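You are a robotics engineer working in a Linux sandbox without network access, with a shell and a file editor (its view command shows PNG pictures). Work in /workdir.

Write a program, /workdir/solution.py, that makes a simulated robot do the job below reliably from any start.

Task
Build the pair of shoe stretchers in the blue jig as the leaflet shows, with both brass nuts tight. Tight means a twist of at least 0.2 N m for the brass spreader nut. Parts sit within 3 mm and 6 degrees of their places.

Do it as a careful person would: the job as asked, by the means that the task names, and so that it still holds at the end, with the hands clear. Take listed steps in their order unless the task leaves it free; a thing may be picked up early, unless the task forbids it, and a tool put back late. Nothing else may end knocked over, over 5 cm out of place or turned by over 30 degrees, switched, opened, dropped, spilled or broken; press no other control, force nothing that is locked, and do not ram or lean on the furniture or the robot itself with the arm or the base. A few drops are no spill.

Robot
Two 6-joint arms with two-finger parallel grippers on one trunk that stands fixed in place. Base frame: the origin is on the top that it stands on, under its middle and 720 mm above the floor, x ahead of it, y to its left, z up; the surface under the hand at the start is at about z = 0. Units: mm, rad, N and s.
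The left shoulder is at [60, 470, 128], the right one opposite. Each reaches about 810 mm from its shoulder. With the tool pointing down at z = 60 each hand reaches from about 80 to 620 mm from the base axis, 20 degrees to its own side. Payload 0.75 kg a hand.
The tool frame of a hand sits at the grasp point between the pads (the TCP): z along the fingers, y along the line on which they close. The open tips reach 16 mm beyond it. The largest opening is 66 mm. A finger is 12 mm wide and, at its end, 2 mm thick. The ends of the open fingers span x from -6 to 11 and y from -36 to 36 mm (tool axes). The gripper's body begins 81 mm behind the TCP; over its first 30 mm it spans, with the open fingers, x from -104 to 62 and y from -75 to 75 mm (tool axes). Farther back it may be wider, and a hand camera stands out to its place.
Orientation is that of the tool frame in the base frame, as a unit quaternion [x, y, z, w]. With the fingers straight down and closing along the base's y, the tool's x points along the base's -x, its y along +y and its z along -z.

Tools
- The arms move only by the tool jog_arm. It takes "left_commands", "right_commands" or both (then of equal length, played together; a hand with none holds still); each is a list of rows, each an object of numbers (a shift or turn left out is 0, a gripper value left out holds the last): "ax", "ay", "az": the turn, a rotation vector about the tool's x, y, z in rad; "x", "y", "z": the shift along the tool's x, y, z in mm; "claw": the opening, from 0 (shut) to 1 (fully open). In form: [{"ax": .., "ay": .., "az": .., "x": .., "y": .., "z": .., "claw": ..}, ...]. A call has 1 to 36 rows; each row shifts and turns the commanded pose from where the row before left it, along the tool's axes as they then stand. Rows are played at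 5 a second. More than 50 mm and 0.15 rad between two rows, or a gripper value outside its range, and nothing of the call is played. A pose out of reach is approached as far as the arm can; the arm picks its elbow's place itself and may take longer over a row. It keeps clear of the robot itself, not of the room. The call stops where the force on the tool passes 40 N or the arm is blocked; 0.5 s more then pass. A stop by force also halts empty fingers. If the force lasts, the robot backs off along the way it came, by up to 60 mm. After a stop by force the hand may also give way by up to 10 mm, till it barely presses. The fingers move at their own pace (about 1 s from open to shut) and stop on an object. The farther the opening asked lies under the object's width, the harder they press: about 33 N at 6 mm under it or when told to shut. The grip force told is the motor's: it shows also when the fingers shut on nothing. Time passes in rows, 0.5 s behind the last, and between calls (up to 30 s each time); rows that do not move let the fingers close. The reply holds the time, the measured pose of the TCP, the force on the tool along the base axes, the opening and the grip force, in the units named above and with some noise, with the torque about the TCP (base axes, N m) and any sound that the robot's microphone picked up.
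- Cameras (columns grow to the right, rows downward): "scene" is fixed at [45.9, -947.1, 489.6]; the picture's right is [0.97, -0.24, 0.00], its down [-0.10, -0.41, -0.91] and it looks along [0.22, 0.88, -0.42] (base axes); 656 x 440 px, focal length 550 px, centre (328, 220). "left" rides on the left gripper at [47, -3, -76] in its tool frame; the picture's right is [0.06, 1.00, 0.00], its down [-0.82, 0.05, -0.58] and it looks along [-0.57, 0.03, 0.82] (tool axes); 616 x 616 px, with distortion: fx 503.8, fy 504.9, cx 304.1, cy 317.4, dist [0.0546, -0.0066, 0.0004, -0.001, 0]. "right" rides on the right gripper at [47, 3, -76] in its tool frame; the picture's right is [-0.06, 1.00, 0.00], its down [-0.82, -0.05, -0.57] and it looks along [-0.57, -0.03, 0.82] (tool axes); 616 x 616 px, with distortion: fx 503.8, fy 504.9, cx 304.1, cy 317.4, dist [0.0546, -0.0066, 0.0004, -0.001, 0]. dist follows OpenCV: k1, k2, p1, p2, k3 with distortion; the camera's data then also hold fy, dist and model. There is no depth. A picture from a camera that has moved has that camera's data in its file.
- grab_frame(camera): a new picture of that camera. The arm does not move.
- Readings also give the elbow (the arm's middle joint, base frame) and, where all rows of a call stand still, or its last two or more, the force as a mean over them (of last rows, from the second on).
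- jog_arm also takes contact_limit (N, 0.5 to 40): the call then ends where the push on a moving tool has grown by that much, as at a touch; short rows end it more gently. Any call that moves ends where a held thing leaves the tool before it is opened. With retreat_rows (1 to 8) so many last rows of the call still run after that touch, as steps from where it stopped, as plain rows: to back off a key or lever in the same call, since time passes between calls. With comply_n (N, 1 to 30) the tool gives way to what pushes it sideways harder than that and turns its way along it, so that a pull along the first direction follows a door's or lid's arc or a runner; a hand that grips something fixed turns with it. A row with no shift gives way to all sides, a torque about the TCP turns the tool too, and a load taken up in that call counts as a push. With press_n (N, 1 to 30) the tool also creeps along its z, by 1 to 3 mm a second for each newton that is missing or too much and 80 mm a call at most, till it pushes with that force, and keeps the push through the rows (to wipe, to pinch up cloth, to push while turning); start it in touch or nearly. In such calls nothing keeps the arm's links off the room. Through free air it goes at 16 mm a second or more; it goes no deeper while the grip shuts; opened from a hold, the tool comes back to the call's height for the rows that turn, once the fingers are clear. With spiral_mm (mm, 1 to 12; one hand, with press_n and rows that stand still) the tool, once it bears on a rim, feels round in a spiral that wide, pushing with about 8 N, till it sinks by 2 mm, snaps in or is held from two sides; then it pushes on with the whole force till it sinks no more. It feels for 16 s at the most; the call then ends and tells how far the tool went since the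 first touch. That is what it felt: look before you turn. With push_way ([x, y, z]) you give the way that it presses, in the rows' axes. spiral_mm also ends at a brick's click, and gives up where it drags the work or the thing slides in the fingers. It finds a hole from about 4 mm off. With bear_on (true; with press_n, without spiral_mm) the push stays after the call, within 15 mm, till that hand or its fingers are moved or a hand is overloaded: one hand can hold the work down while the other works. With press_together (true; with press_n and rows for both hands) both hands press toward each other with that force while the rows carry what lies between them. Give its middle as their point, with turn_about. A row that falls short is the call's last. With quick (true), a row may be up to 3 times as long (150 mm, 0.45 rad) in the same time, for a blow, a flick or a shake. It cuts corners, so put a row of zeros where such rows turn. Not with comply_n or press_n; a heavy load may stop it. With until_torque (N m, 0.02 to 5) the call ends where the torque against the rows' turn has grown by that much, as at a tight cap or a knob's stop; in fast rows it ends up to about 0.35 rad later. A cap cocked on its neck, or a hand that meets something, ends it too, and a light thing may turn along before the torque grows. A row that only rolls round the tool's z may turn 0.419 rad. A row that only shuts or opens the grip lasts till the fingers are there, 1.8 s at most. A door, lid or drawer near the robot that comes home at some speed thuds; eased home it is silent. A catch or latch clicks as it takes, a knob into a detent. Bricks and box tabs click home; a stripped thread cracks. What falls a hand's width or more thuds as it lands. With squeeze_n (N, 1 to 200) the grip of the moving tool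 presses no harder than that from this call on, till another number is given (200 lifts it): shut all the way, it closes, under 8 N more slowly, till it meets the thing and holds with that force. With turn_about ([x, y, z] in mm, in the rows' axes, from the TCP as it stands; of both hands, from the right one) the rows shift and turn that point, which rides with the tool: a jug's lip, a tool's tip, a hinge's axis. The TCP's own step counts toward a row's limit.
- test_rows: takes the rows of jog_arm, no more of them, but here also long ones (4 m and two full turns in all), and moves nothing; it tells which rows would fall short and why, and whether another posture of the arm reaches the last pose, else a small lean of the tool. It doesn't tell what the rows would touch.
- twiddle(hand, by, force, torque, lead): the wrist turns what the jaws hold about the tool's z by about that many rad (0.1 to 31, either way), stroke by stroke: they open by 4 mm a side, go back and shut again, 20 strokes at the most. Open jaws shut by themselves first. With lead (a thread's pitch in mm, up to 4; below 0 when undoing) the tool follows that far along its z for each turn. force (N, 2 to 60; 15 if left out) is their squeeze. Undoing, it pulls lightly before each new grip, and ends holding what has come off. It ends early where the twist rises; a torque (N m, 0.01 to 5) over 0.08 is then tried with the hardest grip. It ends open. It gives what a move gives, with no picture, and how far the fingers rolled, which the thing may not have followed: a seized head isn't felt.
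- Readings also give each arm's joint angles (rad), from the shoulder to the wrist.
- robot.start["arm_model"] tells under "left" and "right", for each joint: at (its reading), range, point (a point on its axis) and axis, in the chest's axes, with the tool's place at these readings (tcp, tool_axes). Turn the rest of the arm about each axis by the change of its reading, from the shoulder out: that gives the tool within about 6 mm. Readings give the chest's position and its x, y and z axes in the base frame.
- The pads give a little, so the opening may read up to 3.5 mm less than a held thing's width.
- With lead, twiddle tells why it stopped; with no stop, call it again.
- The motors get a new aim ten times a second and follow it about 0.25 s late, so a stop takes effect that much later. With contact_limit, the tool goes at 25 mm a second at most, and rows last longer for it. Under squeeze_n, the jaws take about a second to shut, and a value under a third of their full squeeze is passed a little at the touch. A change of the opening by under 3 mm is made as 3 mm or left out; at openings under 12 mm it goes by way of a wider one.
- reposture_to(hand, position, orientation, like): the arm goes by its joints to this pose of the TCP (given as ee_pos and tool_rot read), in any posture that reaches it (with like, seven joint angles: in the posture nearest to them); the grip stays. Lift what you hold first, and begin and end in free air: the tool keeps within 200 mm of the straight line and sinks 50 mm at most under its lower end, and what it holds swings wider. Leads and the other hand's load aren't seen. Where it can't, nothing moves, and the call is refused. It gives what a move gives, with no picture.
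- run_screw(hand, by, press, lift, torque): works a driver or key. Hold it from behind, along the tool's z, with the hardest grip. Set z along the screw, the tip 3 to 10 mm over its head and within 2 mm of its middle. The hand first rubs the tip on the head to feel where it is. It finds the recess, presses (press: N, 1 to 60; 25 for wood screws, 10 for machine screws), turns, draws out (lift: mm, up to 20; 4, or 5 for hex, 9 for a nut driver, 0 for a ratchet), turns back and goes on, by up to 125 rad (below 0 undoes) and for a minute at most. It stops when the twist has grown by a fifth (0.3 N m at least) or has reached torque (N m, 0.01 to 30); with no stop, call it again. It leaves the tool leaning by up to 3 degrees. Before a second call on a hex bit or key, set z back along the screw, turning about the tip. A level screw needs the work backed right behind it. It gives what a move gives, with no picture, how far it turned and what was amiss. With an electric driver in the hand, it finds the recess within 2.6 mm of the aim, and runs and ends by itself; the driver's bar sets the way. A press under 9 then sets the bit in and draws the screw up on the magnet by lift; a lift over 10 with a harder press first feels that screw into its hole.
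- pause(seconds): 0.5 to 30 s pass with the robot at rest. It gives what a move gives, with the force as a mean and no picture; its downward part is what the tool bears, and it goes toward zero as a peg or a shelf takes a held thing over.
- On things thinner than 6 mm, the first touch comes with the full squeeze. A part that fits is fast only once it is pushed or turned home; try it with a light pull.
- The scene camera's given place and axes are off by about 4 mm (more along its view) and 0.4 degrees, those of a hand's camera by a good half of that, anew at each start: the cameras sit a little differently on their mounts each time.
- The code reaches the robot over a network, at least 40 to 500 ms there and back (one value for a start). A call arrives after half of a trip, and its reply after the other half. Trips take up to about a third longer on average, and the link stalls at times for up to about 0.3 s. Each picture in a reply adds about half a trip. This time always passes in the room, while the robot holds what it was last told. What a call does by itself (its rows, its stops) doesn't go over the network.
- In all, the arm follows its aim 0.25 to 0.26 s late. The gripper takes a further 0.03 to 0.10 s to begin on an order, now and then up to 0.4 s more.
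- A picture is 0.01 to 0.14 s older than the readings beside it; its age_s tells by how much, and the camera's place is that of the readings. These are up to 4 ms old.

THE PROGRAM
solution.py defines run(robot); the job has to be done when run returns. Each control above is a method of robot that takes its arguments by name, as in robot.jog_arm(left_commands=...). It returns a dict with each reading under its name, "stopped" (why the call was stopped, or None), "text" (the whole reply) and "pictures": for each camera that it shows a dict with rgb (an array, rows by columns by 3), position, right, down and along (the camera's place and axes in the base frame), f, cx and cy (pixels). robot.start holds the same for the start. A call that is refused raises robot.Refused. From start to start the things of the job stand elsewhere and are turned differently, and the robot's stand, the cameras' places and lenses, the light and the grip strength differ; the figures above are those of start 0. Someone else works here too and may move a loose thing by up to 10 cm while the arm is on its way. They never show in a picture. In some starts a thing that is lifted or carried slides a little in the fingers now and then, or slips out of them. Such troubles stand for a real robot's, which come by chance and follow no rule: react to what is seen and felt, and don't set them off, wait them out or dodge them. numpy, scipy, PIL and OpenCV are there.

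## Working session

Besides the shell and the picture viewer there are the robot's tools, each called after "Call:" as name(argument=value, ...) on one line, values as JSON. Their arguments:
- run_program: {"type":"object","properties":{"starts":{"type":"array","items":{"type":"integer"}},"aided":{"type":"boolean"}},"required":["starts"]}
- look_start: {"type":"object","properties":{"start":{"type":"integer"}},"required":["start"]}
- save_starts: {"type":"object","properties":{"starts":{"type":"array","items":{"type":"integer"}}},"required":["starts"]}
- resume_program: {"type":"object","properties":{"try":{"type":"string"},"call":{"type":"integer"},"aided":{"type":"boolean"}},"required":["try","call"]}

Start 0 reads:
time: 0.0
left_ee_pos: [317.2, 156.2, 220.9]
left_tool_rot: [0.002, 1.0, 0.009, -0.007]
left_ft_force: [0.4, -0.3, -1.0]
left_moment: [-0.02, -0.02, 0.02]
left_gripper_width: 66.0
left_grasp_force: 0.0
left_joint angles: [0.885, 0.173, 0.0, 1.375, 0.0, 1.616, 0.88]
left_elbow: [130.1, 385.2, 413.0]
right_ee_pos: [330.8, -120.9, 245.8]
right_tool_rot: [-0.003, 1.0, -0.008, -0.005]
right_ft_force: [-0.1, -0.6, -0.5]
right_moment: [-0.02, 0.0, 0.0]
right_gripper_width: 66.0
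right_grasp_force: 0.1
right_joint angles: [0.911, 0.318, 0.0, 1.084, 0.0, 1.761, 0.906]
right_elbow: [151.9, -351.1, 394.0]
chest position: [0.0, -0.2, 128.0]
chest axes: [[1.0, 0.0, 0.0], [0.0, 1.0, 0.0], [0.0, 0.0, 1.0]]
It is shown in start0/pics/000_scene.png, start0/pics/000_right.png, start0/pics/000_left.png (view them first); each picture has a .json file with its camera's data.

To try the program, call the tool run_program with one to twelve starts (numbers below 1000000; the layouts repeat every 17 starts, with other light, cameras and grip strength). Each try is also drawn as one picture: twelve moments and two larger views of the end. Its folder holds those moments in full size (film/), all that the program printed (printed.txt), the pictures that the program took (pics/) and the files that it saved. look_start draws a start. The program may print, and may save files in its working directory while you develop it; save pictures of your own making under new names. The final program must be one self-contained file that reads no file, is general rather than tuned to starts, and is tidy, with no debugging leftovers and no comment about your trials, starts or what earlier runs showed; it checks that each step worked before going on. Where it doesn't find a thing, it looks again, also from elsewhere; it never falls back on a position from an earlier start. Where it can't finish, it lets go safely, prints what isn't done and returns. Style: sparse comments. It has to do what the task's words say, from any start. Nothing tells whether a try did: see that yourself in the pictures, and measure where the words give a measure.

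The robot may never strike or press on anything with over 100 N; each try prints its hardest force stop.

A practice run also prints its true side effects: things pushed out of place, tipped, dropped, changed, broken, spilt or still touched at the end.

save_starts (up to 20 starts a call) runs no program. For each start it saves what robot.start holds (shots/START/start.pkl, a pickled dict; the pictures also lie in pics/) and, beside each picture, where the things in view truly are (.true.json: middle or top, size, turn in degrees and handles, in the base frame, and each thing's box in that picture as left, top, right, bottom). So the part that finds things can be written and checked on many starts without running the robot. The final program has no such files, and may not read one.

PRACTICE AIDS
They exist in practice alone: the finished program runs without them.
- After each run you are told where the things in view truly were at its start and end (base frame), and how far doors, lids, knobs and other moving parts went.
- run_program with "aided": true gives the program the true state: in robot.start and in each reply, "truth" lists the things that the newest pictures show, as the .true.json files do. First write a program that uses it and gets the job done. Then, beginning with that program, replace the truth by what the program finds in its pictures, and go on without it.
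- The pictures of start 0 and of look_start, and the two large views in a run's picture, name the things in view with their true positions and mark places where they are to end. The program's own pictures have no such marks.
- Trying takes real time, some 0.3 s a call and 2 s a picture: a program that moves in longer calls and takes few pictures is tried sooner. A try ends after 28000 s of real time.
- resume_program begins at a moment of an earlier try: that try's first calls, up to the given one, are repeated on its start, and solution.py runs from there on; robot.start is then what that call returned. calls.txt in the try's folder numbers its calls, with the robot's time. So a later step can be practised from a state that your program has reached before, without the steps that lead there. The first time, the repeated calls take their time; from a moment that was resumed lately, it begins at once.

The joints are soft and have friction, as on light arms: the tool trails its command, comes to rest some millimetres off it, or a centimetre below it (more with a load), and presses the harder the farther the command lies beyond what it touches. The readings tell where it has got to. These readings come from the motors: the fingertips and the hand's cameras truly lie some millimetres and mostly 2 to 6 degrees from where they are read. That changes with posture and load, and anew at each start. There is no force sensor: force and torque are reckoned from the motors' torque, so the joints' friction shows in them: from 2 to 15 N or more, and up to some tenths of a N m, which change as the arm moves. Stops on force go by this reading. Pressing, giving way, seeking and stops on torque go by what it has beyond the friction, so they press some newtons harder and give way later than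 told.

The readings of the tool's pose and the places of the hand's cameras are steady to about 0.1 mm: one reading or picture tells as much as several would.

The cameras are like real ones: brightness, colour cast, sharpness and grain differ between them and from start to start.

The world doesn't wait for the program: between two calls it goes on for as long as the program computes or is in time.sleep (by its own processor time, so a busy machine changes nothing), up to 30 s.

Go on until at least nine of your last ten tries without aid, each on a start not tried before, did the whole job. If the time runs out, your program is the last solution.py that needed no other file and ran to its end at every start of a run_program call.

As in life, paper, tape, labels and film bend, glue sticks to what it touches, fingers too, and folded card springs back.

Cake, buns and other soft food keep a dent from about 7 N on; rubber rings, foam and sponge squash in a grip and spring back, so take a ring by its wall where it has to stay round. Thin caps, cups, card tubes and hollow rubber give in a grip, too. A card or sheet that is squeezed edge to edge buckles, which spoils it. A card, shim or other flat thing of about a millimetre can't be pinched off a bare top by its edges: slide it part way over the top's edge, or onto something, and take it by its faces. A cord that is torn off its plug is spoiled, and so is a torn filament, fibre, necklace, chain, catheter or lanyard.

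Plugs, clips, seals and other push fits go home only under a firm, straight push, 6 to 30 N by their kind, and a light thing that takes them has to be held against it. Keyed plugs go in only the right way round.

```bash
cd /workdir; ls -laR . | head -50; for f in start0/pics/*.json; do echo $f; cat $f; echo; done; nproc; free -g; python3 -c "import cv2, scipy, numpy; print(cv2.__version__, scipy.__version__, numpy.__version__)"; pip list 2>/dev/null
```

```text
.:
total 16
drwxr-xr-x  4 agent agent 4096 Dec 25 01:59 .
drwxr-xr-x 22 root  root  4096 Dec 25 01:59 ..
drwxr-xr-x  2 agent agent 4096 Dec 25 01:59 pics
drwxr-xr-x  3 agent agent 4096 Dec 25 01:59 start0

./pics:
total 8
drwxr-xr-x 2 agent agent 4096 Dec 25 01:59 .
drwxr-xr-x 4 agent agent 4096 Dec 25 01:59 ..

./start0:
total 12
drwxr-xr-x 3 agent agent 4096 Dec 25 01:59 .
drwxr-xr-x 4 agent agent 4096 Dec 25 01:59 ..
drwxr-xr-x 2 agent agent 4096 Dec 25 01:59 pics

./start0/pics:
total 1364
drwxr-xr-x 2 agent agent   4096 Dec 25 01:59 .
drwxr-xr-x 3 agent agent   4096 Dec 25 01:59 ..
-rw-r--r-- 1 agent agent    272 Jan  1  1970 000_left.json
-rw-r--r-- 1 agent agent 474630 Jan  1  1970 000_left.png
-rw-r--r-- 1 agent agent    275 Jan  1  1970 000_right.json
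-rw-r--r-- 1 agent agent 465833 Jan  1  1970 000_right.png
-rw-r--r-- 1 agent agent    193 Jan  1  1970 000_scene.json
-rw-r--r-- 1 agent agent 430795 Jan  1  1970 000_scene.png
start0/pics/000_left.json
{"position": [271.3, 152.1, 296.7], "right": [-0.055, 0.9983, 0.0179], "down": [0.8242, 0.0353, 0.5652], "along": [0.5636, 0.0458, -0.8248], "f": 503.8, "cx": 304.1, "cy": 317.4, "fy": 504.9, "dist": [0.0546, -0.0066, 0.0004, -0.001, 0], "model": "radial", "age_s": 0.021}
start0/pics/000_right.json
{"position": [284.6, -117.0, 321.8], "right": [0.0548, 0.9984, -0.0164], "down": [0.8229, -0.0358, 0.567], "along": [0.5655, -0.0446, -0.8236], "f": 503.8, "cx": 304.1, "cy": 317.4, "fy": 504.9, "dist": [0.0546, -0.0066, 0.0004, -0.001, 0], "model": "radial", "age_s": 0.027}
start0/pics/000_scene.json
{"position": [45.9, -947.1, 489.6], "right": [0.9702, -0.2423, 0.0], "down": [-0.1014, -0.4061, -0.9082], "along": [0.22, 0.8811, -0.4185], "f": 550.0, "cx": 328.0, "cy": 220.0, "age_s": 0.046}
2
               total        used        free      shared  buff/cache   available
Mem:               3           0           3           0           0           3
Swap:              0           0           0
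4.12.0 1.16.1 2.3.5
```

View /workdir/start0/pics/000_scene.png

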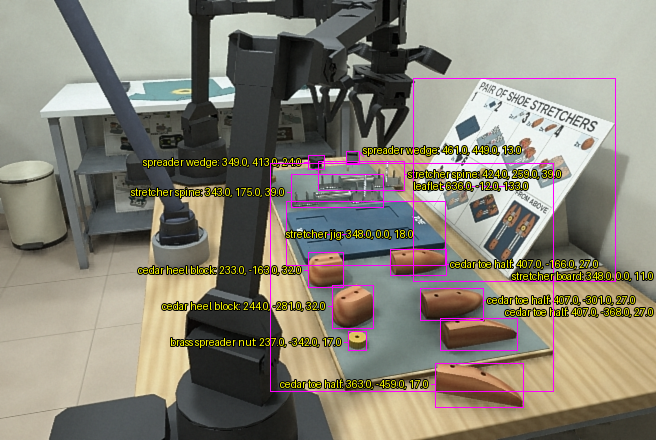

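View /workdir/start0/pics/000_right.png

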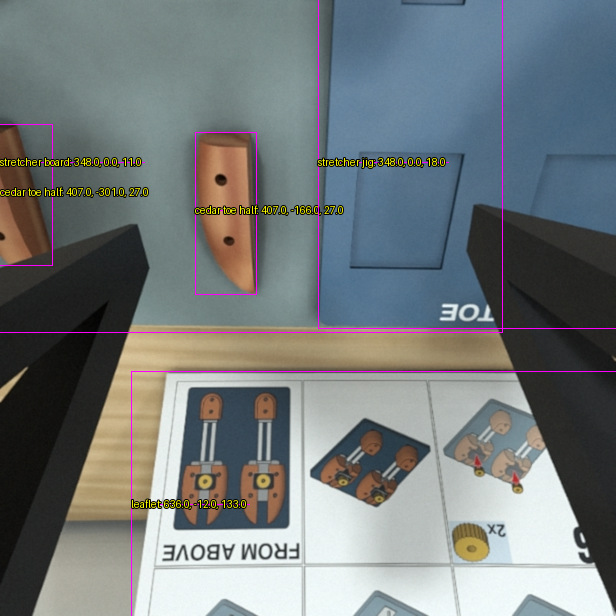

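View /workdir/start0/pics/000_left.png

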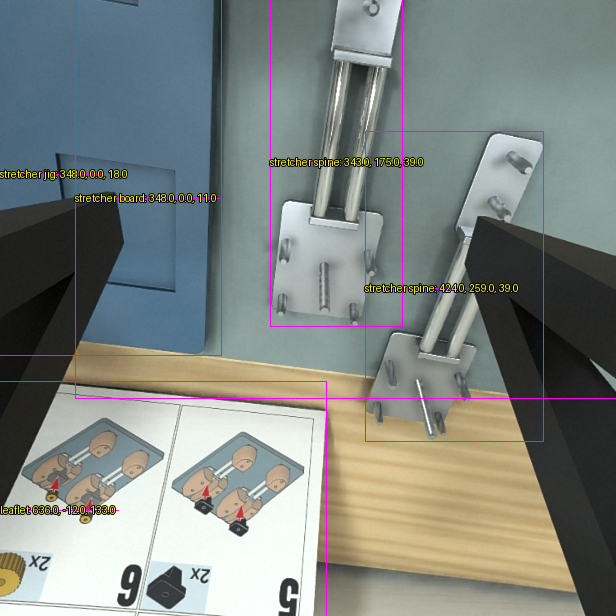

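Call:
save_starts(starts=[0,1,2,3,4,5,6,7,8,9,10,11,12,13,14,15,16])

```text
shots/0: start.pkl, pics/000_scene.true.json, pics/000_right.true.json, pics/000_left.true.json
shots/1: start.pkl, pics/000_scene.true.json, pics/000_right.true.json, pics/000_left.true.json
shots/2: start.pkl, pics/000_scene.true.json, pics/000_right.true.json, pics/000_left.true.json
shots/3: start.pkl, pics/000_scene.true.json, pics/000_right.true.json, pics/000_left.true.json
shots/4: start.pkl, pics/000_scene.true.json, pics/000_right.true.json, pics/000_left.true.json
shots/5: start.pkl, pics/000_scene.true.json, pics/000_right.true.json, pics/000_left.true.json
shots/6: start.pkl, pics/000_scene.true.json, pics/000_right.true.json, pics/000_left.true.json
shots/7: start.pkl, pics/000_scene.true.json, pics/000_right.true.json, pics/000_left.true.json
shots/8: start.pkl, pics/000_scene.true.json, pics/000_right.true.json, pics/000_left.true.json
shots/9: start.pkl, pics/000_scene.true.json, pics/000_right.true.json, pics/000_left.true.json
shots/10: start.pkl, pics/000_scene.true.json, pics/000_right.true.json, pics/000_left.true.json
shots/11: start.pkl, pics/000_scene.true.json, pics/000_right.true.json, pics/000_left.true.json
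shots/12: start.pkl, pics/000_scene.true.json, pics/000_right.true.json, pics/000_left.true.json
shots/13: start.pkl, pics/000_scene.true.json, pics/000_right.true.json, pics/000_left.true.json
shots/14: start.pkl, pics/000_scene.true.json, pics/000_right.true.json, pics/000_left.true.json
shots/15: start.pkl, pics/000_scene.true.json, pics/000_right.true.json, pics/000_left.true.json
shots/16: start.pkl, pics/000_scene.true.json, pics/000_right.true.json, pics/000_left.true.json
```

Call:
look_start(start=1)

```text
time: 0.0
left_ee_pos: [348.4, 54.3, 218.7]
left_tool_rot: [0.003, 1.0, 0.01, -0.007]
left_ft_force: [-1.2, -0.3, -1.1]
left_moment: [-0.01, 0.0, -0.04]
left_gripper_width: 65.9
left_grasp_force: 0.0
left_joint angles: [0.963, 0.614, 0.0, 0.689, 0.0, 1.862, 0.956]
left_elbow: [185.8, 288.2, 339.1]
right_ee_pos: [381.0, -233.4, 221.3]
right_tool_rot: [-0.002, 1.0, -0.006, -0.008]
right_ft_force: [-0.2, 0.0, -0.9]
right_moment: [0.07, -0.01, -0.02]
right_gripper_width: 65.9
right_grasp_force: 0.1
right_joint angles: [0.635, 0.147, 0.0, 1.407, 0.0, 1.607, 0.63]
right_elbow: [143.0, -409.0, 416.0]
chest position: [-0.1, 0.0, 128.1]
chest axes: [[1.0, 0.0, 0.0], [0.0, 1.0, 0.0], [0.0, 0.0, 1.0]]
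pictures: runs/002_start1/pics/000_scene.png, runs/002_start1/pics/000_right.png, runs/002_start1/pics/000_left.png
```

```bash
cd /workdir; ls -R shots/0 runs; cat shots/0/pics/000_scene.true.json; echo; python3 -c "
import pickle
d=pickle.load(open('shots/0/start.pkl','rb'))
for k,v in d.items():
    if k!='pictures': print(k, v)
print({k:{a:(b if a!='rgb' else b.shape) for a,b in v.items()} for k,v in d['pictures'].items()})
"
```

```text
runs:
002_start1

runs/002_start1:
pics

runs/002_start1/pics:
000_left.json
000_left.png
000_right.json
000_right.png
000_scene.json
000_scene.png

shots/0:
pics
start.pkl

shots/0/pics:
000_left.json
000_left.png
000_left.true.json
000_right.json
000_right.png
000_right.true.json
000_scene.json
000_scene.png
000_scene.true.json
{"time_s": 0.0, "things": [{"name": "stretcher spine", "centre": [343.0, 175.0, 39.0], "size": [60.0, 206.0, 57.0], "yaw": -90.0, "tilt": 0, "foot_top_z": [11.0, 68.0], "box": [291, 174, 383, 207]}, {"name": "cedar toe half", "centre": [363.0, -459.0, 17.0], "size": [33.0, 105.0, 33.0], "yaw": -119.0, "tilt": 0, "foot_top_z": [0.0, 33.0], "box": [435, 363, 523, 407]}, {"name": "cedar toe half", "centre": [407.0, -166.0, 27.0], "size": [33.0, 105.0, 33.0], "yaw": -90.0, "tilt": 0, "foot_top_z": [11.0, 44.0], "box": [390, 249, 446, 275]}, {"name": "cedar heel block", "centre": [233.0, -163.0, 32.0], "size": [46.0, 55.0, 42.0], "yaw": -89.0, "tilt": 0, "foot_top_z": [11.0, 53.0], "box": [308, 252, 343, 287]}, {"name": "spreader wedge", "centre": [461.0, 449.0, 13.0], "size": [40.0, 30.0, 27.0], "yaw": 66.0, "tilt": 53, "foot_top_z": [-11.0, 37.0], "box": [346, 151, 359, 164]}, {"name": "stretcher spine", "centre": [424.0, 259.0, 39.0], "size": [60.0, 206.0, 57.0], "yaw": -93.0, "tilt": 0, "foot_top_z": [11.0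, 68.0], "box": [318, 161, 404, 190]}, {"name": "cedar toe half", "centre": [407.0, -368.0, 27.0], "size": [33.0, 105.0, 33.0], "yaw": -90.0, "tilt": 0, "foot_top_z": [11.0, 44.0], "box": [440, 318, 517, 350]}, {"name": "cedar toe half", "centre": [407.0, -301.0, 27.0], "size": [33.0, 105.0, 33.0], "yaw": -90.0, "tilt": 0, "foot_top_z": [11.0, 44.0], "box": [420, 288, 483, 320]}, {"name": "cedar heel block", "centre": [244.0, -281.0, 32.0], "size": [46.0, 55.0, 42.0], "yaw": -65.0, "tilt": 0, "foot_top_z": [11.0, 53.0], "box": [332, 285, 373, 328]}, {"name": "spreader wedge", "centre": [349.0, 413.0, 24.0], "size": [40.0, 30.0, 27.0], "yaw": 116.0, "tilt": 0, "foot_top_z": [11.0, 38.0], "box": [308, 155, 324, 169]}, {"name": "brass spreader nut", "centre": [237.0, -342.0, 17.0], "size": [26.0, 25.0, 12.0], "yaw": 92.0, "tilt": 0, "foot_top_z": [11.0, 23.0], "box": [348, 331, 366, 350]}, {"name": "stretcher jig", "centre": [348.0, 0.0, 18.0], "size": [210.0, 270.0, 14.0], "yaw": -90.0, "tilt": 0, "foot_top_z": [11.0, 25.0], "box": [286, 201, 445, 265]}, {"name": "stretcher board", "centre": [348.0, 0.0, 11.0], "size": [840.0, 300.0, 22.0], "yaw": -90.0, "tilt": 0, "foot_top_z": [0.0, 23.0], "box": [270, 163, 553, 391]}, {"name": "leaflet", "centre": [636.0, -12.0, 133.0], "size": [420.0, 193.0, 265.0], "yaw": -89.0, "tilt": 0, "foot_top_z": [0.0, 265.0], "box": [413, 78, 615, 281]}]}
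stopped None
text time: 0.0
left_ee_pos: [317.2, 156.2, 220.9]
left_tool_rot: [0.002, 1.0, 0.009, -0.007]
left_ft_force: [0.4, -0.3, -1.0]
left_moment: [-0.02, -0.02, 0.02]
left_gripper_width: 66.0
left_grasp_force: 0.0
left_joint angles: [0.885, 0.173, 0.0, 1.375, 0.0, 1.616, 0.88]
left_elbow: [130.1, 385.2, 413.0]
right_ee_pos: [330.8, -120.9, 245.8]
right_tool_rot: [-0.003, 1.0, -0.008, -0.005]
right_ft_force: [-0.1, -0.6, -0.5]
right_moment: [-0.02, 0.0, 0.0]
right_gripper_width: 66.0
right_grasp_force: 0.1
right_joint angles: [0.911, 0.318, 0.0, 1.084, 0.0, 1.761, 0.906]
right_elbow: [151.9, -351.1, 394.0]
chest position: [0.0, -0.2, 128.0]
chest axes: [[1.0, 0.0, 0.0], [0.0, 1.0, 0.0], [0.0, 0.0, 1.0]]
time 0.0
left_ee_pos [317.2, 156.2, 220.9]
left_tool_rot [0.002, 1.0, 0.009, -0.007]
left_ft_force [0.4, -0.3, -1.0]
left_moment [-0.02, -0.02, 0.02]
left_gripper_width 66.0
left_grasp_force 0.0
left_joint angles [0.885, 0.173, 0.0, 1.375, 0.0, 1.616, 0.88]
left_elbow [130.1, 385.2, 413.0]
right_ee_pos [330.8, -120.9, 245.8]
right_tool_rot [-0.003, 1.0, -0.008, -0.005]
right_ft_force [-0.1, -0.6, -0.5]
right_moment [-0.02, 0.0, 0.0]
right_gripper_width 66.0
right_grasp_force 0.1
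right_joint angles [0.911, 0.318, 0.0, 1.084, 0.0, 1.761, 0.906]
right_elbow [151.9, -351.1, 394.0]
chest position [0.0, -0.2, 128.0]
chest axes [[1.0, 0.0, 0.0], [0.0, 1.0, 0.0], [0.0, 0.0, 1.0]]
arm_model {'left': {'at': [0.88418, 0.17279, 0.0, 1.37462, 0.0007, 1.61652, 0.87895], 'range': [[-3.05433, 3.05433], [-1.81514, 1.22173], [0.0, 0.0], [0.03491, 3.10669], [-3.05433, 3.05433], [-1.8326, 2.19911], [-3.05433, 3.05433]], 'point': [[60.0, 470.0, -48.0], [60.0, 470.0, 0.0], [60.0, 470.0, 0.0], [129.9, 384.7, 285.3], [256.6, 230.1, 290.0], [320.0, 152.8, 292.4], [318.5, 154.6, 187.7]], 'axis': [[0.0, 0.0, -1.0], [0.7734, 0.634, 0.0], [0.0, 0.0, 0.0], [0.7734, 0.634, 0.0], [-0.6338, 0.7731, -0.0235], [0.7734, 0.634, -0.0006], [0.0145, -0.0168, 0.9998]], 'slides': [False, False, False, False, False, False, False], 'tcp': [317.2, 156.2, 92.7], 'tool_axes': [[-0.9999, 0.0043, 0.0138], [0.0045, 0.9999, 0.0167], [-0.0137, 0.0168, -0.9998]]}, 'right': {'at': [0.91159, 0.3173, 0.0, 1.08333, -0.0007, 1.76104, 0.9053], 'range': [[-3.05433, 3.05433], [-1.81514, 1.22173], [0.0, 0.0], [0.03491, 3.10669], [-3.05433, 3.05433], [-1.8326, 2.19911], [-3.05433, 3.05433]], 'point': [[60.0, -470.0, -48.0], [60.0, -470.0, 0.0], [60.0, -470.0, 0.0], [152.0, -351.3, 266.5], [272.7, -195.5, 300.4], [333.1, -117.6, 317.3], [331.8, -119.3, 212.6]], 'axis': [[0.0, 0.0, 1.0], [-0.7905, 0.6125, 0.0], [0.0, 0.0, 0.0], [-0.7905, 0.6125, 0.0], [0.6037, 0.779, 0.1694], [-0.7904, 0.6126, -0.0007], [-0.0118, -0.0163, -0.9998]], 'slides': [False, False, False, False, False, False, False], 'tcp': [330.8, -120.8, 117.6], 'tool_axes': [[-0.9999, -0.0052, 0.0111], [-0.0054, 0.9999, -0.0162], [-0.011, -0.0163, -0.9998]]}}
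{'scene': {'position': array([  45.9, -947.1,  489.6]), 'right': array([ 0.9702, -0.2423,  0.    ]), 'down': array([-0.1014, -0.4061, -0.9082]), 'along': array([ 0.22  ,  0.8811, -0.4185]), 'f': 550.0, 'cx': 328.0, 'cy': 220.0, 'age_s': 0.046, 'rgb': (440, 656, 3)}, 'right': {'position': array([ 284.6, -117. ,  321.8]), 'right': array([ 0.0548,  0.9984, -0.0164]), 'down': array([ 0.8229, -0.0358,  0.567 ]), 'along': array([ 0.5655, -0.0446, -0.8236]), 'f': 503.8, 'cx': 304.1, 'cy': 317.4, 'fy': 504.9, 'dist': array([ 0.0546, -0.0066,  0.0004, -0.001 ,  0.    ]), 'model': 'radial', 'age_s': 0.027, 'rgb': (616, 616, 3)}, 'left': {'position': array([271.3, 152.1, 296.7]), 'right': array([-0.055 ,  0.9983,  0.0179]), 'down': array([0.8242, 0.0353, 0.5652]), 'along': array([ 0.5636,  0.0458, -0.8248]), 'f': 503.8, 'cx': 304.1, 'cy': 317.4, 'fy': 504.9, 'dist': array([ 0.0546, -0.0066,  0.0004, -0.001 ,  0.    ]), 'model': 'radial', 'age_s': 0.021, 'rgb': (616, 616, 3)}}
```

View /workdir/runs/002_start1/pics/000_scene.png

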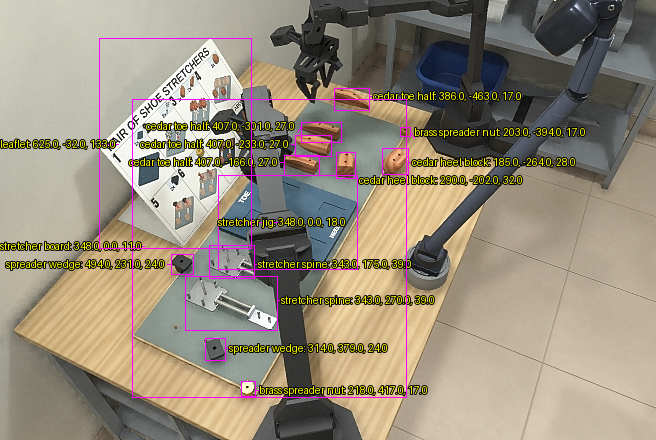

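```bash
cd /workdir; mkdir -p my; cat > my/sheet.py <<'E'
import pickle, json, numpy as np, cv2, glob
ims=[]
for s in range(17):
    d=pickle.load(open(f'shots/{s}/start.pkl','rb'))
    im=d['pictures']['scene']['rgb'].copy()
    cv2.putText(im,str(s),(10,30),0,1,(255,0,0),2)
    ims.append(im)
    print('---',s, 'cam',d['pictures']['scene']['position'], d['pictures']['scene']['f'], im.shape, d['left_ee_pos'], d['right_ee_pos'], d['chest position'])
    th={}
    for c in ['scene','left','right']:
        for t in json.load(open(f'shots/{s}/pics/000_{c}.true.json'))['things']:
            th[(t['name'],tuple(t['centre']))]=t
    for k in sorted(th):
        t=th[k]; print('   ',t['name'],t['centre'],t['size'],t['yaw'],t['tilt'])
for k in range(3):
    sub=ims[k*6:k*6+6]
    while len(sub)<6: sub.append(np.zeros_like(ims[0]))
    sub=[cv2.resize(i,(656,440)) for i in sub]
    g=np.vstack([np.hstack(sub[i*2:i*2+2]) for i in range(3)])
    cv2.imwrite(f'my/scenes{k}.png',g[:,:,::-1])
E
python3 my/sheet.py
```

```text
--- 0 cam [  45.9 -947.1  489.6] 550.0 (440, 656, 3) [317.2, 156.2, 220.9] [330.8, -120.9, 245.8] [0.0, -0.2, 128.0]
    brass spreader nut [237.0, -342.0, 17.0] [26.0, 25.0, 12.0] 92.0 0
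    cedar heel block [233.0, -163.0, 32.0] [46.0, 55.0, 42.0] -89.0 0
    cedar heel block [244.0, -281.0, 32.0] [46.0, 55.0, 42.0] -65.0 0
    cedar toe half [363.0, -459.0, 17.0] [33.0, 105.0, 33.0] -119.0 0
    cedar toe half [407.0, -368.0, 27.0] [33.0, 105.0, 33.0] -90.0 0
    cedar toe half [407.0, -301.0, 27.0] [33.0, 105.0, 33.0] -90.0 0
    cedar toe half [407.0, -166.0, 27.0] [33.0, 105.0, 33.0] -90.0 0
    leaflet [636.0, -12.0, 133.0] [420.0, 193.0, 265.0] -89.0 0
    spreader wedge [349.0, 413.0, 24.0] [40.0, 30.0, 27.0] 116.0 0
    spreader wedge [461.0, 449.0, 13.0] [40.0, 30.0, 27.0] 66.0 53
    stretcher board [348.0, 0.0, 11.0] [840.0, 300.0, 22.0] -90.0 0
    stretcher jig [348.0, 0.0, 18.0] [210.0, 270.0, 14.0] -90.0 0
    stretcher spine [343.0, 175.0, 39.0] [60.0, 206.0, 57.0] -90.0 0
    stretcher spine [424.0, 259.0, 39.0] [60.0, 206.0, 57.0] -93.0 0
--- 1 cam [-134.6  775.4 1141.1] 604.4 (440, 656, 3) [348.4, 54.3, 218.7] [381.0, -233.4, 221.3] [-0.1, 0.0, 128.1]
    brass spreader nut [203.0, -394.0, 17.0] [26.0, 25.0, 12.0] -147.0 0
    brass spreader nut [218.0, 417.0, 17.0] [26.0, 25.0, 12.0] -35.0 0
    cedar heel block [185.0, -264.0, 28.0] [46.0, 55.0, 42.0] 166.0 19
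    cedar heel block [290.0, -202.0, 32.0] [46.0, 55.0, 42.0] 19.0 0
    cedar toe half [386.0, -463.0, 17.0] [33.0, 105.0, 33.0] 95.0 0
    cedar toe half [407.0, -301.0, 27.0] [33.0, 105.0, 33.0] -90.0 0
    cedar toe half [407.0, -233.0, 27.0] [33.0, 105.0, 33.0] -90.0 0
    cedar toe half [407.0, -166.0, 27.0] [33.0, 105.0, 33.0] -90.0 0
    leaflet [625.0, -32.0, 133.0] [420.0, 193.0, 265.0] -91.0 0
    spreader wedge [314.0, 379.0, 24.0] [40.0, 30.0, 27.0] -40.0 0
    spreader wedge [494.0, 231.0, 24.0] [40.0, 30.0, 27.0] 175.0 0
    stretcher board [348.0, 0.0, 11.0] [840.0, 300.0, 22.0] -90.0 0
    stretcher jig [348.0, 0.0, 18.0] [210.0, 270.0, 14.0] -90.0 0
    stretcher spine [343.0, 175.0, 39.0] [60.0, 206.0, 57.0] -90.0 0
    stretcher spine [343.0, 270.0, 39.0] [60.0, 206.0, 57.0] -90.0 0
--- 2 cam [-144.3  967.   950.3] 604.4 (440, 656, 3) [337.8, 99.4, 219.3] [314.2, -160.7, 221.0] [-0.0, -0.1, 128.1]
    brass spreader nut [204.0, 236.0, 17.0] [26.0, 25.0, 12.0] -39.0 0
    brass spreader nut [250.0, -238.0, 17.0] [26.0, 25.0, 12.0] -157.0 0
    cedar heel block [208.0, -183.0, 32.0] [46.0, 55.0, 42.0] 83.0 0
    cedar heel block [209.0, -397.0, 32.0] [46.0, 55.0, 42.0] -81.0 0
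    cedar toe half [373.0, -468.0, 17.0] [33.0, 105.0, 33.0] -80.0 0
    cedar toe half [407.0, -368.0, 27.0] [33.0, 105.0, 33.0] -90.0 0
    cedar toe half [407.0, -233.0, 27.0] [33.0, 105.0, 33.0] -90.0 0
    cedar toe half [407.0, -166.0, 27.0] [33.0, 105.0, 33.0] -90.0 0
    leaflet [624.0, 28.0, 133.0] [420.0, 193.0, 265.0] -93.0 0
    spreader wedge [392.0, 360.0, 24.0] [40.0, 30.0, 27.0] 21.0 0
    spreader wedge [509.0, 349.0, 14.0] [40.0, 30.0, 27.0] 6.0 0
    stretcher board [348.0, 0.0, 11.0] [840.0, 300.0, 22.0] -90.0 0
    stretcher jig [348.0, 0.0, 18.0] [210.0, 270.0, 14.0] -90.0 0
    stretcher spine [343.0, 175.0, 39.0] [60.0, 206.0, 57.0] -90.0 0
    stretcher spine [343.0, 270.0, 39.0] [60.0, 206.0, 57.0] -90.0 0
--- 3 cam [-331.3  728.5 1008.7] 604.4 (440, 656, 3) [278.4, 77.8, 274.7] [356.6, -216.6, 221.0] [-0.2, -0.2, 128.1]
    brass spreader nut [152.0, -24.0, 6.0] [26.0, 25.0, 12.0] -71.0 0
    brass spreader nut [268.0, 330.0, 17.0] [26.0, 25.0, 12.0] -90.0 0
    cedar heel block [237.0, -197.0, 32.0] [46.0, 55.0, 42.0] 165.0 0
    cedar heel block [283.0, -435.0, 27.0] [46.0, 55.0, 42.0] 59.0 20
    cedar toe half [407.0, -368.0, 27.0] [33.0, 105.0, 33.0] -90.0 0
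    cedar toe half [407.0, -301.0, 27.0] [33.0, 105.0, 33.0] -90.0 0
    cedar toe half [407.0, -233.0, 27.0] [33.0, 105.0, 33.0] -90.0 0
    cedar toe half [407.0, -166.0, 27.0] [33.0, 105.0, 33.0] -90.0 0
    leaflet [636.0, -34.0, 133.0] [420.0, 193.0, 265.0] -91.0 0
    spreader wedge [337.0, 394.0, 24.0] [40.0, 30.0, 27.0] -135.0 0
    spreader wedge [492.0, 321.0, 24.0] [40.0, 30.0, 27.0] 127.0 0
    stretcher board [348.0, 0.0, 11.0] [840.0, 300.0, 22.0] -90.0 0
    stretcher jig [348.0, 0.0, 18.0] [210.0, 270.0, 14.0] -90.0 0
    stretcher spine [343.0, 175.0, 39.0] [60.0, 206.0, 57.0] -90.0 0
    stretcher spine [343.0, 270.0, 39.0] [60.0, 206.0, 57.0] -90.0 0
--- 4 cam [-222.3  575.1 1278.2] 604.4 (440, 656, 3) [334.5, 113.9, 254.4] [327.4, -129.0, 220.5] [0.2, -0.0, 127.9]
    brass spreader nut [74.0, 136.0, 6.0] [26.0, 25.0, 12.0] -35.0 0
    brass spreader nut [211.0, -395.0, 17.0] [26.0, 25.0, 12.0] 26.0 0
    cedar heel block [198.0, -273.0, 32.0] [46.0, 55.0, 42.0] -118.0 0
    cedar heel block [239.0, -157.0, 32.0] [46.0, 55.0, 42.0] 39.0 0
    cedar toe half [407.0, -301.0, 27.0] [33.0, 105.0, 33.0] -90.0 0
    cedar toe half [407.0, -233.0, 27.0] [33.0, 105.0, 33.0] -90.0 0
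    cedar toe half [407.0, -166.0, 27.0] [33.0, 105.0, 33.0] -90.0 0
    cedar toe half [457.0, -454.0, 22.0] [33.0, 105.0, 33.0] 158.0 8
    leaflet [621.0, 44.0, 133.0] [420.0, 193.0, 265.0] -89.0 0
    spreader wedge [410.0, 334.0, 24.0] [40.0, 30.0, 27.0] 17.0 0
    spreader wedge [517.0, 379.0, 13.0] [40.0, 30.0, 27.0] -10.0 53
    stretcher board [348.0, 0.0, 11.0] [840.0, 300.0, 22.0] -90.0 0
    stretcher jig [348.0, 0.0, 18.0] [210.0, 270.0, 14.0] -90.0 0
    stretcher spine [343.0, 175.0, 39.0] [60.0, 206.0, 57.0] -90.0 0
    stretcher spine [343.0, 270.0, 39.0] [60.0, 206.0, 57.0] -90.0 0
--- 5 cam [-290.5  609.1 1265.8] 604.4 (440, 656, 3) [347.6, 59.5, 219.0] [319.0, -150.1, 221.2] [0.2, -0.1, 128.1]
    brass spreader nut [201.0, 431.0, 11.0] [26.0, 25.0, 12.0] 114.0 29
    brass spreader nut [212.0, -243.0, 17.0] [26.0, 25.0, 12.0] 127.0 0
    cedar heel block [221.0, -381.0, 32.0] [46.0, 55.0, 42.0] -175.0 0
    cedar heel block [256.0, -160.0, 32.0] [46.0, 55.0, 42.0] -5.0 0
    cedar toe half [372.0, -483.0, 17.0] [33.0, 105.0, 33.0] -36.0 90
    cedar toe half [407.0, -301.0, 27.0] [33.0, 105.0, 33.0] -90.0 0
    cedar toe half [407.0, -233.0, 27.0] [33.0, 105.0, 33.0] -90.0 0
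    cedar toe half [407.0, -166.0, 27.0] [33.0, 105.0, 33.0] -90.0 0
    leaflet [619.0, -59.0, 133.0] [420.0, 193.0, 265.0] -88.0 0
    spreader wedge [465.0, 460.0, 15.0] [40.0, 30.0, 27.0] 22.0 90
    spreader wedge [557.0, 267.0, 14.0] [40.0, 30.0, 27.0] -73.0 180
    stretcher board [348.0, 0.0, 11.0] [840.0, 300.0, 22.0] -90.0 0
    stretcher jig [348.0, 0.0, 18.0] [210.0, 270.0, 14.0] -90.0 0
    stretcher spine [343.0, 175.0, 39.0] [60.0, 206.0, 57.0] -90.0 0
    stretcher spine [343.0, 270.0, 39.0] [60.0, 206.0, 57.0] -90.0 0
--- 6 cam [-396.5 -769.9  944.9] 604.4 (440, 656, 3) [365.0, 203.3, 221.0] [330.6, -121.3, 260.9] [-0.2, 0.1, 127.9]
    brass spreader nut [232.0, 428.0, 12.0] [26.0, 25.0, 12.0] -64.0 35
    brass spreader nut [292.0, -401.0, 17.0] [26.0, 25.0, 12.0] 30.0 0
    cedar heel block [207.0, -288.0, 32.0] [46.0, 55.0, 42.0] 75.0 0
    cedar heel block [234.0, -172.0, 32.0] [46.0, 55.0, 42.0] -111.0 0
    cedar toe half [407.0, -368.0, 27.0] [33.0, 105.0, 33.0] -90.0 0
    cedar toe half [407.0, -301.0, 27.0] [33.0, 105.0, 33.0] -90.0 0
    cedar toe half [407.0, -233.0, 27.0] [33.0, 105.0, 33.0] -90.0 0
    cedar toe half [407.0, -166.0, 27.0] [33.0, 105.0, 33.0] -90.0 0
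    leaflet [618.0, 40.0, 133.0] [420.0, 193.0, 265.0] -91.0 0
    spreader wedge [414.0, 376.0, 24.0] [40.0, 30.0, 27.0] -89.0 0
    spreader wedge [465.0, 365.0, 24.0] [40.0, 30.0, 27.0] -111.0 0
    stretcher board [348.0, 0.0, 11.0] [840.0, 300.0, 22.0] -90.0 0
    stretcher jig [348.0, 0.0, 18.0] [210.0, 270.0, 14.0] -90.0 0
    stretcher spine [343.0, 175.0, 39.0] [60.0, 206.0, 57.0] -90.0 0
    stretcher spine [343.0, 270.0, 39.0] [60.0, 206.0, 57.0] -90.0 0
--- 7 cam [-165.9 -917.4 1040.3] 594.5 (440, 656, 3) [339.8, 94.7, 239.9] [317.2, -155.4, 274.9] [0.1, 0.1, 128.0]
    brass spreader nut [155.0, -128.0, 6.0] [26.0, 25.0, 12.0] 145.0 0
    brass spreader nut [210.0, 212.0, 17.0] [26.0, 25.0, 12.0] -178.0 0
    cedar heel block [146.0, -313.0, 22.0] [46.0, 55.0, 42.0] 10.0 97
    cedar heel block [278.0, -260.0, 32.0] [46.0, 55.0, 42.0] 119.0 0
    cedar toe half [345.0, -470.0, 17.0] [33.0, 105.0, 33.0] 103.0 0
    cedar toe half [407.0, -301.0, 27.0] [33.0, 105.0, 33.0] -90.0 0
    cedar toe half [407.0, -233.0, 27.0] [33.0, 105.0, 33.0] -90.0 0
    cedar toe half [407.0, -166.0, 27.0] [33.0, 105.0, 33.0] -90.0 0
    leaflet [637.0, -23.0, 133.0] [420.0, 193.0, 265.0] -90.0 0
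    spreader wedge [408.0, 455.0, 15.0] [40.0, 30.0, 27.0] -170.0 90
    spreader wedge [544.0, 382.0, 15.0] [40.0, 30.0, 27.0] 71.0 90
    stretcher board [348.0, 0.0, 11.0] [840.0, 300.0, 22.0] -90.0 0
    stretcher jig [348.0, 0.0, 18.0] [210.0, 270.0, 14.0] -90.0 0
    stretcher spine [343.0, 175.0, 39.0] [60.0, 206.0, 57.0] -90.0 0
    stretcher spine [347.0, 301.0, 39.0] [60.0, 206.0, 57.0] -102.0 0
--- 8 cam [-373.   666.3 1080.1] 604.4 (440, 656, 3) [334.8, 111.5, 220.0] [323.2, -139.1, 220.5] [-0.1, -0.0, 128.0]
    brass spreader nut [235.0, -392.0, 17.0] [26.0, 25.0, 12.0] -10.0 0
    brass spreader nut [282.0, 401.0, 17.0] [26.0, 25.0, 12.0] -11.0 0
    cedar heel block [222.0, -301.0, 32.0] [46.0, 55.0, 42.0] 155.0 0
    cedar heel block [249.0, -150.0, 32.0] [46.0, 55.0, 42.0] 167.0 0
    cedar toe half [407.0, -301.0, 27.0] [33.0, 105.0, 33.0] -90.0 0
    cedar toe half [407.0, -233.0, 27.0] [33.0, 105.0, 33.0] -90.0 0
    cedar toe half [407.0, -166.0, 27.0] [33.0, 105.0, 33.0] -90.0 0
    cedar toe half [440.0, -451.0, 22.0] [33.0, 105.0, 33.0] 138.0 10
    leaflet [640.0, -19.0, 133.0] [420.0, 193.0, 265.0] -90.0 0
    spreader wedge [348.0, 365.0, 24.0] [40.0, 30.0, 27.0] -90.0 0
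    spreader wedge [456.0, 368.0, 24.0] [40.0, 30.0, 27.0] -27.0 0
    stretcher board [348.0, 0.0, 11.0] [840.0, 300.0, 22.0] -90.0 0
    stretcher jig [348.0, 0.0, 18.0] [210.0, 270.0, 14.0] -90.0 0
    stretcher spine [343.0, 175.0, 39.0] [60.0, 206.0, 57.0] -90.0 0
    stretcher spine [343.0, 270.0, 39.0] [60.0, 206.0, 57.0] -90.0 0
--- 9 cam [-451.1  675.  1595. ] 604.4 (440, 656, 3) [345.2, 70.0, 218.8] [301.3, -184.3, 246.1] [-0.0, -0.1, 127.8]
    brass spreader nut [200.0, -431.0, 11.0] [26.0, 25.0, 12.0] -115.0 30
    brass spreader nut [215.0, 430.0, 12.0] [26.0, 25.0, 12.0] 2.0 31
    cedar heel block [178.0, -219.0, 27.0] [46.0, 55.0, 42.0] -42.0 16
    cedar heel block [220.0, -331.0, 32.0] [46.0, 55.0, 42.0] -87.0 0
    cedar toe half [350.0, -452.0, 22.0] [33.0, 105.0, 33.0] 139.0 10
    cedar toe half [407.0, -301.0, 27.0] [33.0, 105.0, 33.0] -90.0 0
    cedar toe half [407.0, -233.0, 27.0] [33.0, 105.0, 33.0] -90.0 0
    cedar toe half [407.0, -166.0, 27.0] [33.0, 105.0, 33.0] -90.0 0
    leaflet [621.0, -54.0, 133.0] [420.0, 193.0, 265.0] -88.0 0
    spreader wedge [322.0, 380.0, 24.0] [40.0, 30.0, 27.0] 102.0 0
    spreader wedge [476.0, 377.0, 24.0] [40.0, 30.0, 27.0] 48.0 0
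    stretcher board [348.0, 0.0, 11.0] [840.0, 300.0, 22.0] -90.0 0
    stretcher jig [348.0, 0.0, 18.0] [210.0, 270.0, 14.0] -90.0 0
    stretcher spine [343.0, 175.0, 39.0] [60.0, 206.0, 57.0] -90.0 0
    stretcher spine [343.0, 270.0, 39.0] [60.0, 206.0, 57.0] -90.0 0
--- 10 cam [-14.4 621.9 851. ] 519.1 (440, 656, 3) [327.0, 133.4, 220.2] [370.5, -190.1, 220.3] [0.0, 0.1, 128.0]
    brass spreader nut [154.0, -331.0, 6.0] [26.0, 25.0, 12.0] 35.0 0
    brass spreader nut [276.0, 414.0, 17.0] [26.0, 25.0, 12.0] -172.0 0
    cedar heel block [252.0, -351.0, 32.0] [46.0, 55.0, 42.0] 96.0 0
    cedar heel block [288.0, -186.0, 32.0] [46.0, 55.0, 42.0] -37.0 0
    cedar toe half [341.0, -460.0, 17.0] [33.0, 105.0, 33.0] -111.0 0
    cedar toe half [407.0, -301.0, 27.0] [33.0, 105.0, 33.0] -90.0 0
    cedar toe half [407.0, -233.0, 27.0] [33.0, 105.0, 33.0] -90.0 0
    cedar toe half [407.0, -166.0, 27.0] [33.0, 105.0, 33.0] -90.0 0
    leaflet [625.0, -10.0, 133.0] [420.0, 193.0, 265.0] -90.0 0
    spreader wedge [342.0, 379.0, 24.0] [40.0, 30.0, 27.0] 85.0 0
    spreader wedge [371.0, 441.0, 13.0] [40.0, 30.0, 27.0] 135.0 53
    stretcher board [348.0, 0.0, 11.0] [840.0, 300.0, 22.0] -90.0 0
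    stretcher jig [348.0, 0.0, 18.0] [210.0, 270.0, 14.0] -90.0 0
    stretcher spine [343.0, 175.0, 39.0] [60.0, 206.0, 57.0] -90.0 0
    stretcher spine [402.0, 275.0, 39.0] [60.0, 206.0, 57.0] 105.0 0
--- 11 cam [-459.7 1077.4 1225.2] 604.4 (440, 656, 3) [324.1, 139.4, 220.1] [304.5, -180.6, 287.2] [0.2, -0.1, 127.8]
    brass spreader nut [275.0, -258.0, 17.0] [26.0, 25.0, 12.0] -148.0 0
    cedar heel block [186.0, -391.0, 29.0] [46.0, 55.0, 42.0] 33.0 16
    cedar heel block [273.0, -175.0, 32.0] [46.0, 55.0, 42.0] -90.0 0
    cedar toe half [325.0, -455.0, 22.0] [33.0, 105.0, 33.0] 144.0 9
    cedar toe half [407.0, -301.0, 27.0] [33.0, 105.0, 33.0] -90.0 0
    cedar toe half [407.0, -233.0, 27.0] [33.0, 105.0, 33.0] -90.0 0
    cedar toe half [407.0, -166.0, 27.0] [33.0, 105.0, 33.0] -90.0 0
    leaflet [617.0, -60.0, 133.0] [420.0, 193.0, 265.0] -89.0 0
    spreader wedge [377.0, 382.0, 24.0] [40.0, 30.0, 27.0] -58.0 0
    spreader wedge [449.0, 347.0, 24.0] [40.0, 30.0, 27.0] 92.0 0
    stretcher board [348.0, 0.0, 11.0] [840.0, 300.0, 22.0] -90.0 0
    stretcher jig [348.0, 0.0, 18.0] [210.0, 270.0, 14.0] -90.0 0
    stretcher spine [343.0, 175.0, 39.0] [60.0, 206.0, 57.0] -90.0 0
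    stretcher spine [343.0, 270.0, 39.0] [60.0, 206.0, 57.0] -90.0 0
--- 12 cam [-263.4 -611.5  739.2] 536.8 (440, 656, 3) [323.3, 142.5, 220.6] [312.2, -164.3, 247.7] [0.1, -0.0, 127.9]
    brass spreader nut [148.0, 218.0, 6.0] [26.0, 25.0, 12.0] 161.0 0
    brass spreader nut [285.0, -309.0, 17.0] [26.0, 25.0, 12.0] 24.0 0
    cedar heel block [233.0, -418.0, 32.0] [46.0, 55.0, 42.0] -43.0 0
    cedar heel block [279.0, -244.0, 32.0] [46.0, 55.0, 42.0] 55.0 0
    cedar toe half [355.0, -464.0, 20.0] [33.0, 105.0, 33.0] 137.0 14
    cedar toe half [407.0, -233.0, 27.0] [33.0, 105.0, 33.0] -90.0 0
    cedar toe half [407.0, -166.0, 27.0] [33.0, 105.0, 33.0] -90.0 0
    cedar toe half [466.0, -452.0, 23.0] [33.0, 105.0, 33.0] -161.0 8
    leaflet [620.0, -14.0, 133.0] [420.0, 193.0, 265.0] -91.0 0
    spreader wedge [293.0, 446.0, 13.0] [40.0, 30.0, 27.0] -62.0 53
    spreader wedge [421.0, 410.0, 24.0] [40.0, 30.0, 27.0] -107.0 0
    stretcher board [348.0, 0.0, 11.0] [840.0, 300.0, 22.0] -90.0 0
    stretcher jig [348.0, 0.0, 18.0] [210.0, 270.0, 14.0] -90.0 0
    stretcher spine [343.0, 175.0, 39.0] [60.0, 206.0, 57.0] -90.0 0
    stretcher spine [441.0, 259.0, 39.0] [60.0, 206.0, 57.0] 92.0 0
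--- 13 cam [ 15.6 652.6 823.4] 481.6 (440, 656, 3) [335.8, 107.5, 220.2] [319.7, -149.1, 251.2] [-0.1, -0.0, 128.1]
    brass spreader nut [231.0, -401.0, 17.0] [26.0, 25.0, 12.0] -163.0 0
    brass spreader nut [255.0, 395.0, 17.0] [26.0, 25.0, 12.0] 140.0 0
    cedar heel block [179.0, -170.0, 27.0] [46.0, 55.0, 42.0] 3.0 19
    cedar heel block [269.0, -227.0, 32.0] [46.0, 55.0, 42.0] -114.0 0
    cedar toe half [378.0, -472.0, 17.0] [33.0, 105.0, 33.0] 135.0 0
    cedar toe half [407.0, -301.0, 27.0] [33.0, 105.0, 33.0] -90.0 0
    cedar toe half [407.0, -233.0, 27.0] [33.0, 105.0, 33.0] -90.0 0
    cedar toe half [407.0, -166.0, 27.0] [33.0, 105.0, 33.0] -90.0 0
    leaflet [621.0, 20.0, 133.0] [420.0, 193.0, 265.0] -90.0 0
    spreader wedge [335.0, 388.0, 24.0] [40.0, 30.0, 27.0] -162.0 0
    spreader wedge [411.0, 400.0, 24.0] [40.0, 30.0, 27.0] -31.0 0
    stretcher board [348.0, 0.0, 11.0] [840.0, 300.0, 22.0] -90.0 0
    stretcher jig [348.0, 0.0, 18.0] [210.0, 270.0, 14.0] -90.0 0
    stretcher spine [372.0, 207.0, 39.0] [60.0, 206.0, 57.0] 92.0 0
    stretcher spine [482.0, 299.0, 37.0] [60.0, 206.0, 57.0] 81.0 5
--- 14 cam [-325.2  878.7 1591.1] 604.4 (440, 656, 3) [340.9, 89.8, 219.9] [306.3, -175.0, 257.8] [0.1, 0.1, 127.9]
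    brass spreader nut [127.0, -180.0, 6.0] [26.0, 25.0, 12.0] 138.0 0
    cedar heel block [184.0, -261.0, 28.0] [46.0, 55.0, 42.0] 102.0 15
    cedar heel block [216.0, -330.0, 32.0] [46.0, 55.0, 42.0] -79.0 0
    cedar toe half [327.0, -449.0, 23.0] [33.0, 105.0, 33.0] -163.0 7
    cedar toe half [407.0, -233.0, 27.0] [33.0, 105.0, 33.0] -90.0 0
    cedar toe half [407.0, -166.0, 27.0] [33.0, 105.0, 33.0] -90.0 0
    cedar toe half [420.0, -475.0, 19.0] [33.0, 105.0, 33.0] -152.0 15
    leaflet [618.0, 10.0, 133.0] [420.0, 193.0, 265.0] -90.0 0
    spreader wedge [457.0, 436.0, 19.0] [40.0, 30.0, 27.0] 163.0 25
    spreader wedge [478.0, 313.0, 24.0] [40.0, 30.0, 27.0] -103.0 0
    stretcher board [348.0, 0.0, 11.0] [840.0, 300.0, 22.0] -90.0 0
    stretcher jig [348.0, 0.0, 18.0] [210.0, 270.0, 14.0] -90.0 0
    stretcher spine [343.0, 175.0, 39.0] [60.0, 206.0, 57.0] -90.0 0
    stretcher spine [343.0, 270.0, 39.0] [60.0, 206.0, 57.0] -90.0 0
--- 15 cam [-388.2  949.9 1459.3] 604.4 (440, 656, 3) [312.6, 165.0, 249.6] [322.7, -141.0, 220.0] [0.1, -0.1, 128.0]
    brass spreader nut [186.0, 230.0, 11.0] [26.0, 25.0, 12.0] 20.0 27
    brass spreader nut [217.0, -315.0, 17.0] [26.0, 25.0, 12.0] 178.0 0
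    cedar heel block [230.0, -255.0, 32.0] [46.0, 55.0, 42.0] -103.0 0
    cedar heel block [242.0, -155.0, 32.0] [46.0, 55.0, 42.0] -90.0 0
    cedar toe half [381.0, -468.0, 19.0] [33.0, 105.0, 33.0] 133.0 15
    cedar toe half [407.0, -368.0, 27.0] [33.0, 105.0, 33.0] -90.0 0
    cedar toe half [407.0, -301.0, 27.0] [33.0, 105.0, 33.0] -90.0 0
    cedar toe half [407.0, -166.0, 27.0] [33.0, 105.0, 33.0] -90.0 0
    leaflet [622.0, 29.0, 133.0] [420.0, 193.0, 265.0] -88.0 0
    spreader wedge [341.0, 444.0, 13.0] [40.0, 30.0, 27.0] -116.0 53
    spreader wedge [410.0, 416.0, 24.0] [40.0, 30.0, 27.0] -150.0 0
    stretcher board [348.0, 0.0, 11.0] [840.0, 300.0, 22.0] -90.0 0
    stretcher jig [348.0, 0.0, 18.0] [210.0, 270.0, 14.0] -90.0 0
    stretcher spine [326.0, 292.0, 39.0] [60.0, 206.0, 57.0] 87.0 0
    stretcher spine [343.0, 175.0, 39.0] [60.0, 206.0, 57.0] -90.0 0
--- 16 cam [-466.3  756.7 1522.8] 604.4 (440, 656, 3) [336.9, 104.1, 220.0] [315.4, -158.5, 247.0] [0.3, 0.1, 128.1]
    brass spreader nut [207.0, 158.0, 17.0] [26.0, 25.0, 12.0] 35.0 0
    brass spreader nut [239.0, -328.0, 17.0] [26.0, 25.0, 12.0] -36.0 0
    cedar heel block [245.0, -150.0, 32.0] [46.0, 55.0, 42.0] 1.0 0
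    cedar heel block [250.0, -416.0, 32.0] [46.0, 55.0, 42.0] -138.0 0
    cedar toe half [396.0, -454.0, 22.0] [33.0, 105.0, 33.0] 144.0 9
    cedar toe half [407.0, -301.0, 27.0] [33.0, 105.0, 33.0] -90.0 0
    cedar toe half [407.0, -233.0, 27.0] [33.0, 105.0, 33.0] -90.0 0
    cedar toe half [407.0, -166.0, 27.0] [33.0, 105.0, 33.0] -90.0 0
    leaflet [627.0, 45.0, 133.0] [420.0, 193.0, 265.0] -86.0 0
    spreader wedge [432.0, 393.0, 24.0] [40.0, 30.0, 27.0] 92.0 0
    spreader wedge [495.0, 363.0, 24.0] [40.0, 30.0, 27.0] 7.0 0
    stretcher board [348.0, 0.0, 11.0] [840.0, 300.0, 22.0] -90.0 0
    stretcher jig [348.0, 0.0, 18.0] [210.0, 270.0, 14.0] -90.0 0
    stretcher spine [343.0, 270.0, 39.0] [60.0, 206.0, 57.0] -90.0 0
    stretcher spine [383.0, 172.0, 39.0] [60.0, 206.0, 57.0] 99.0 0
```

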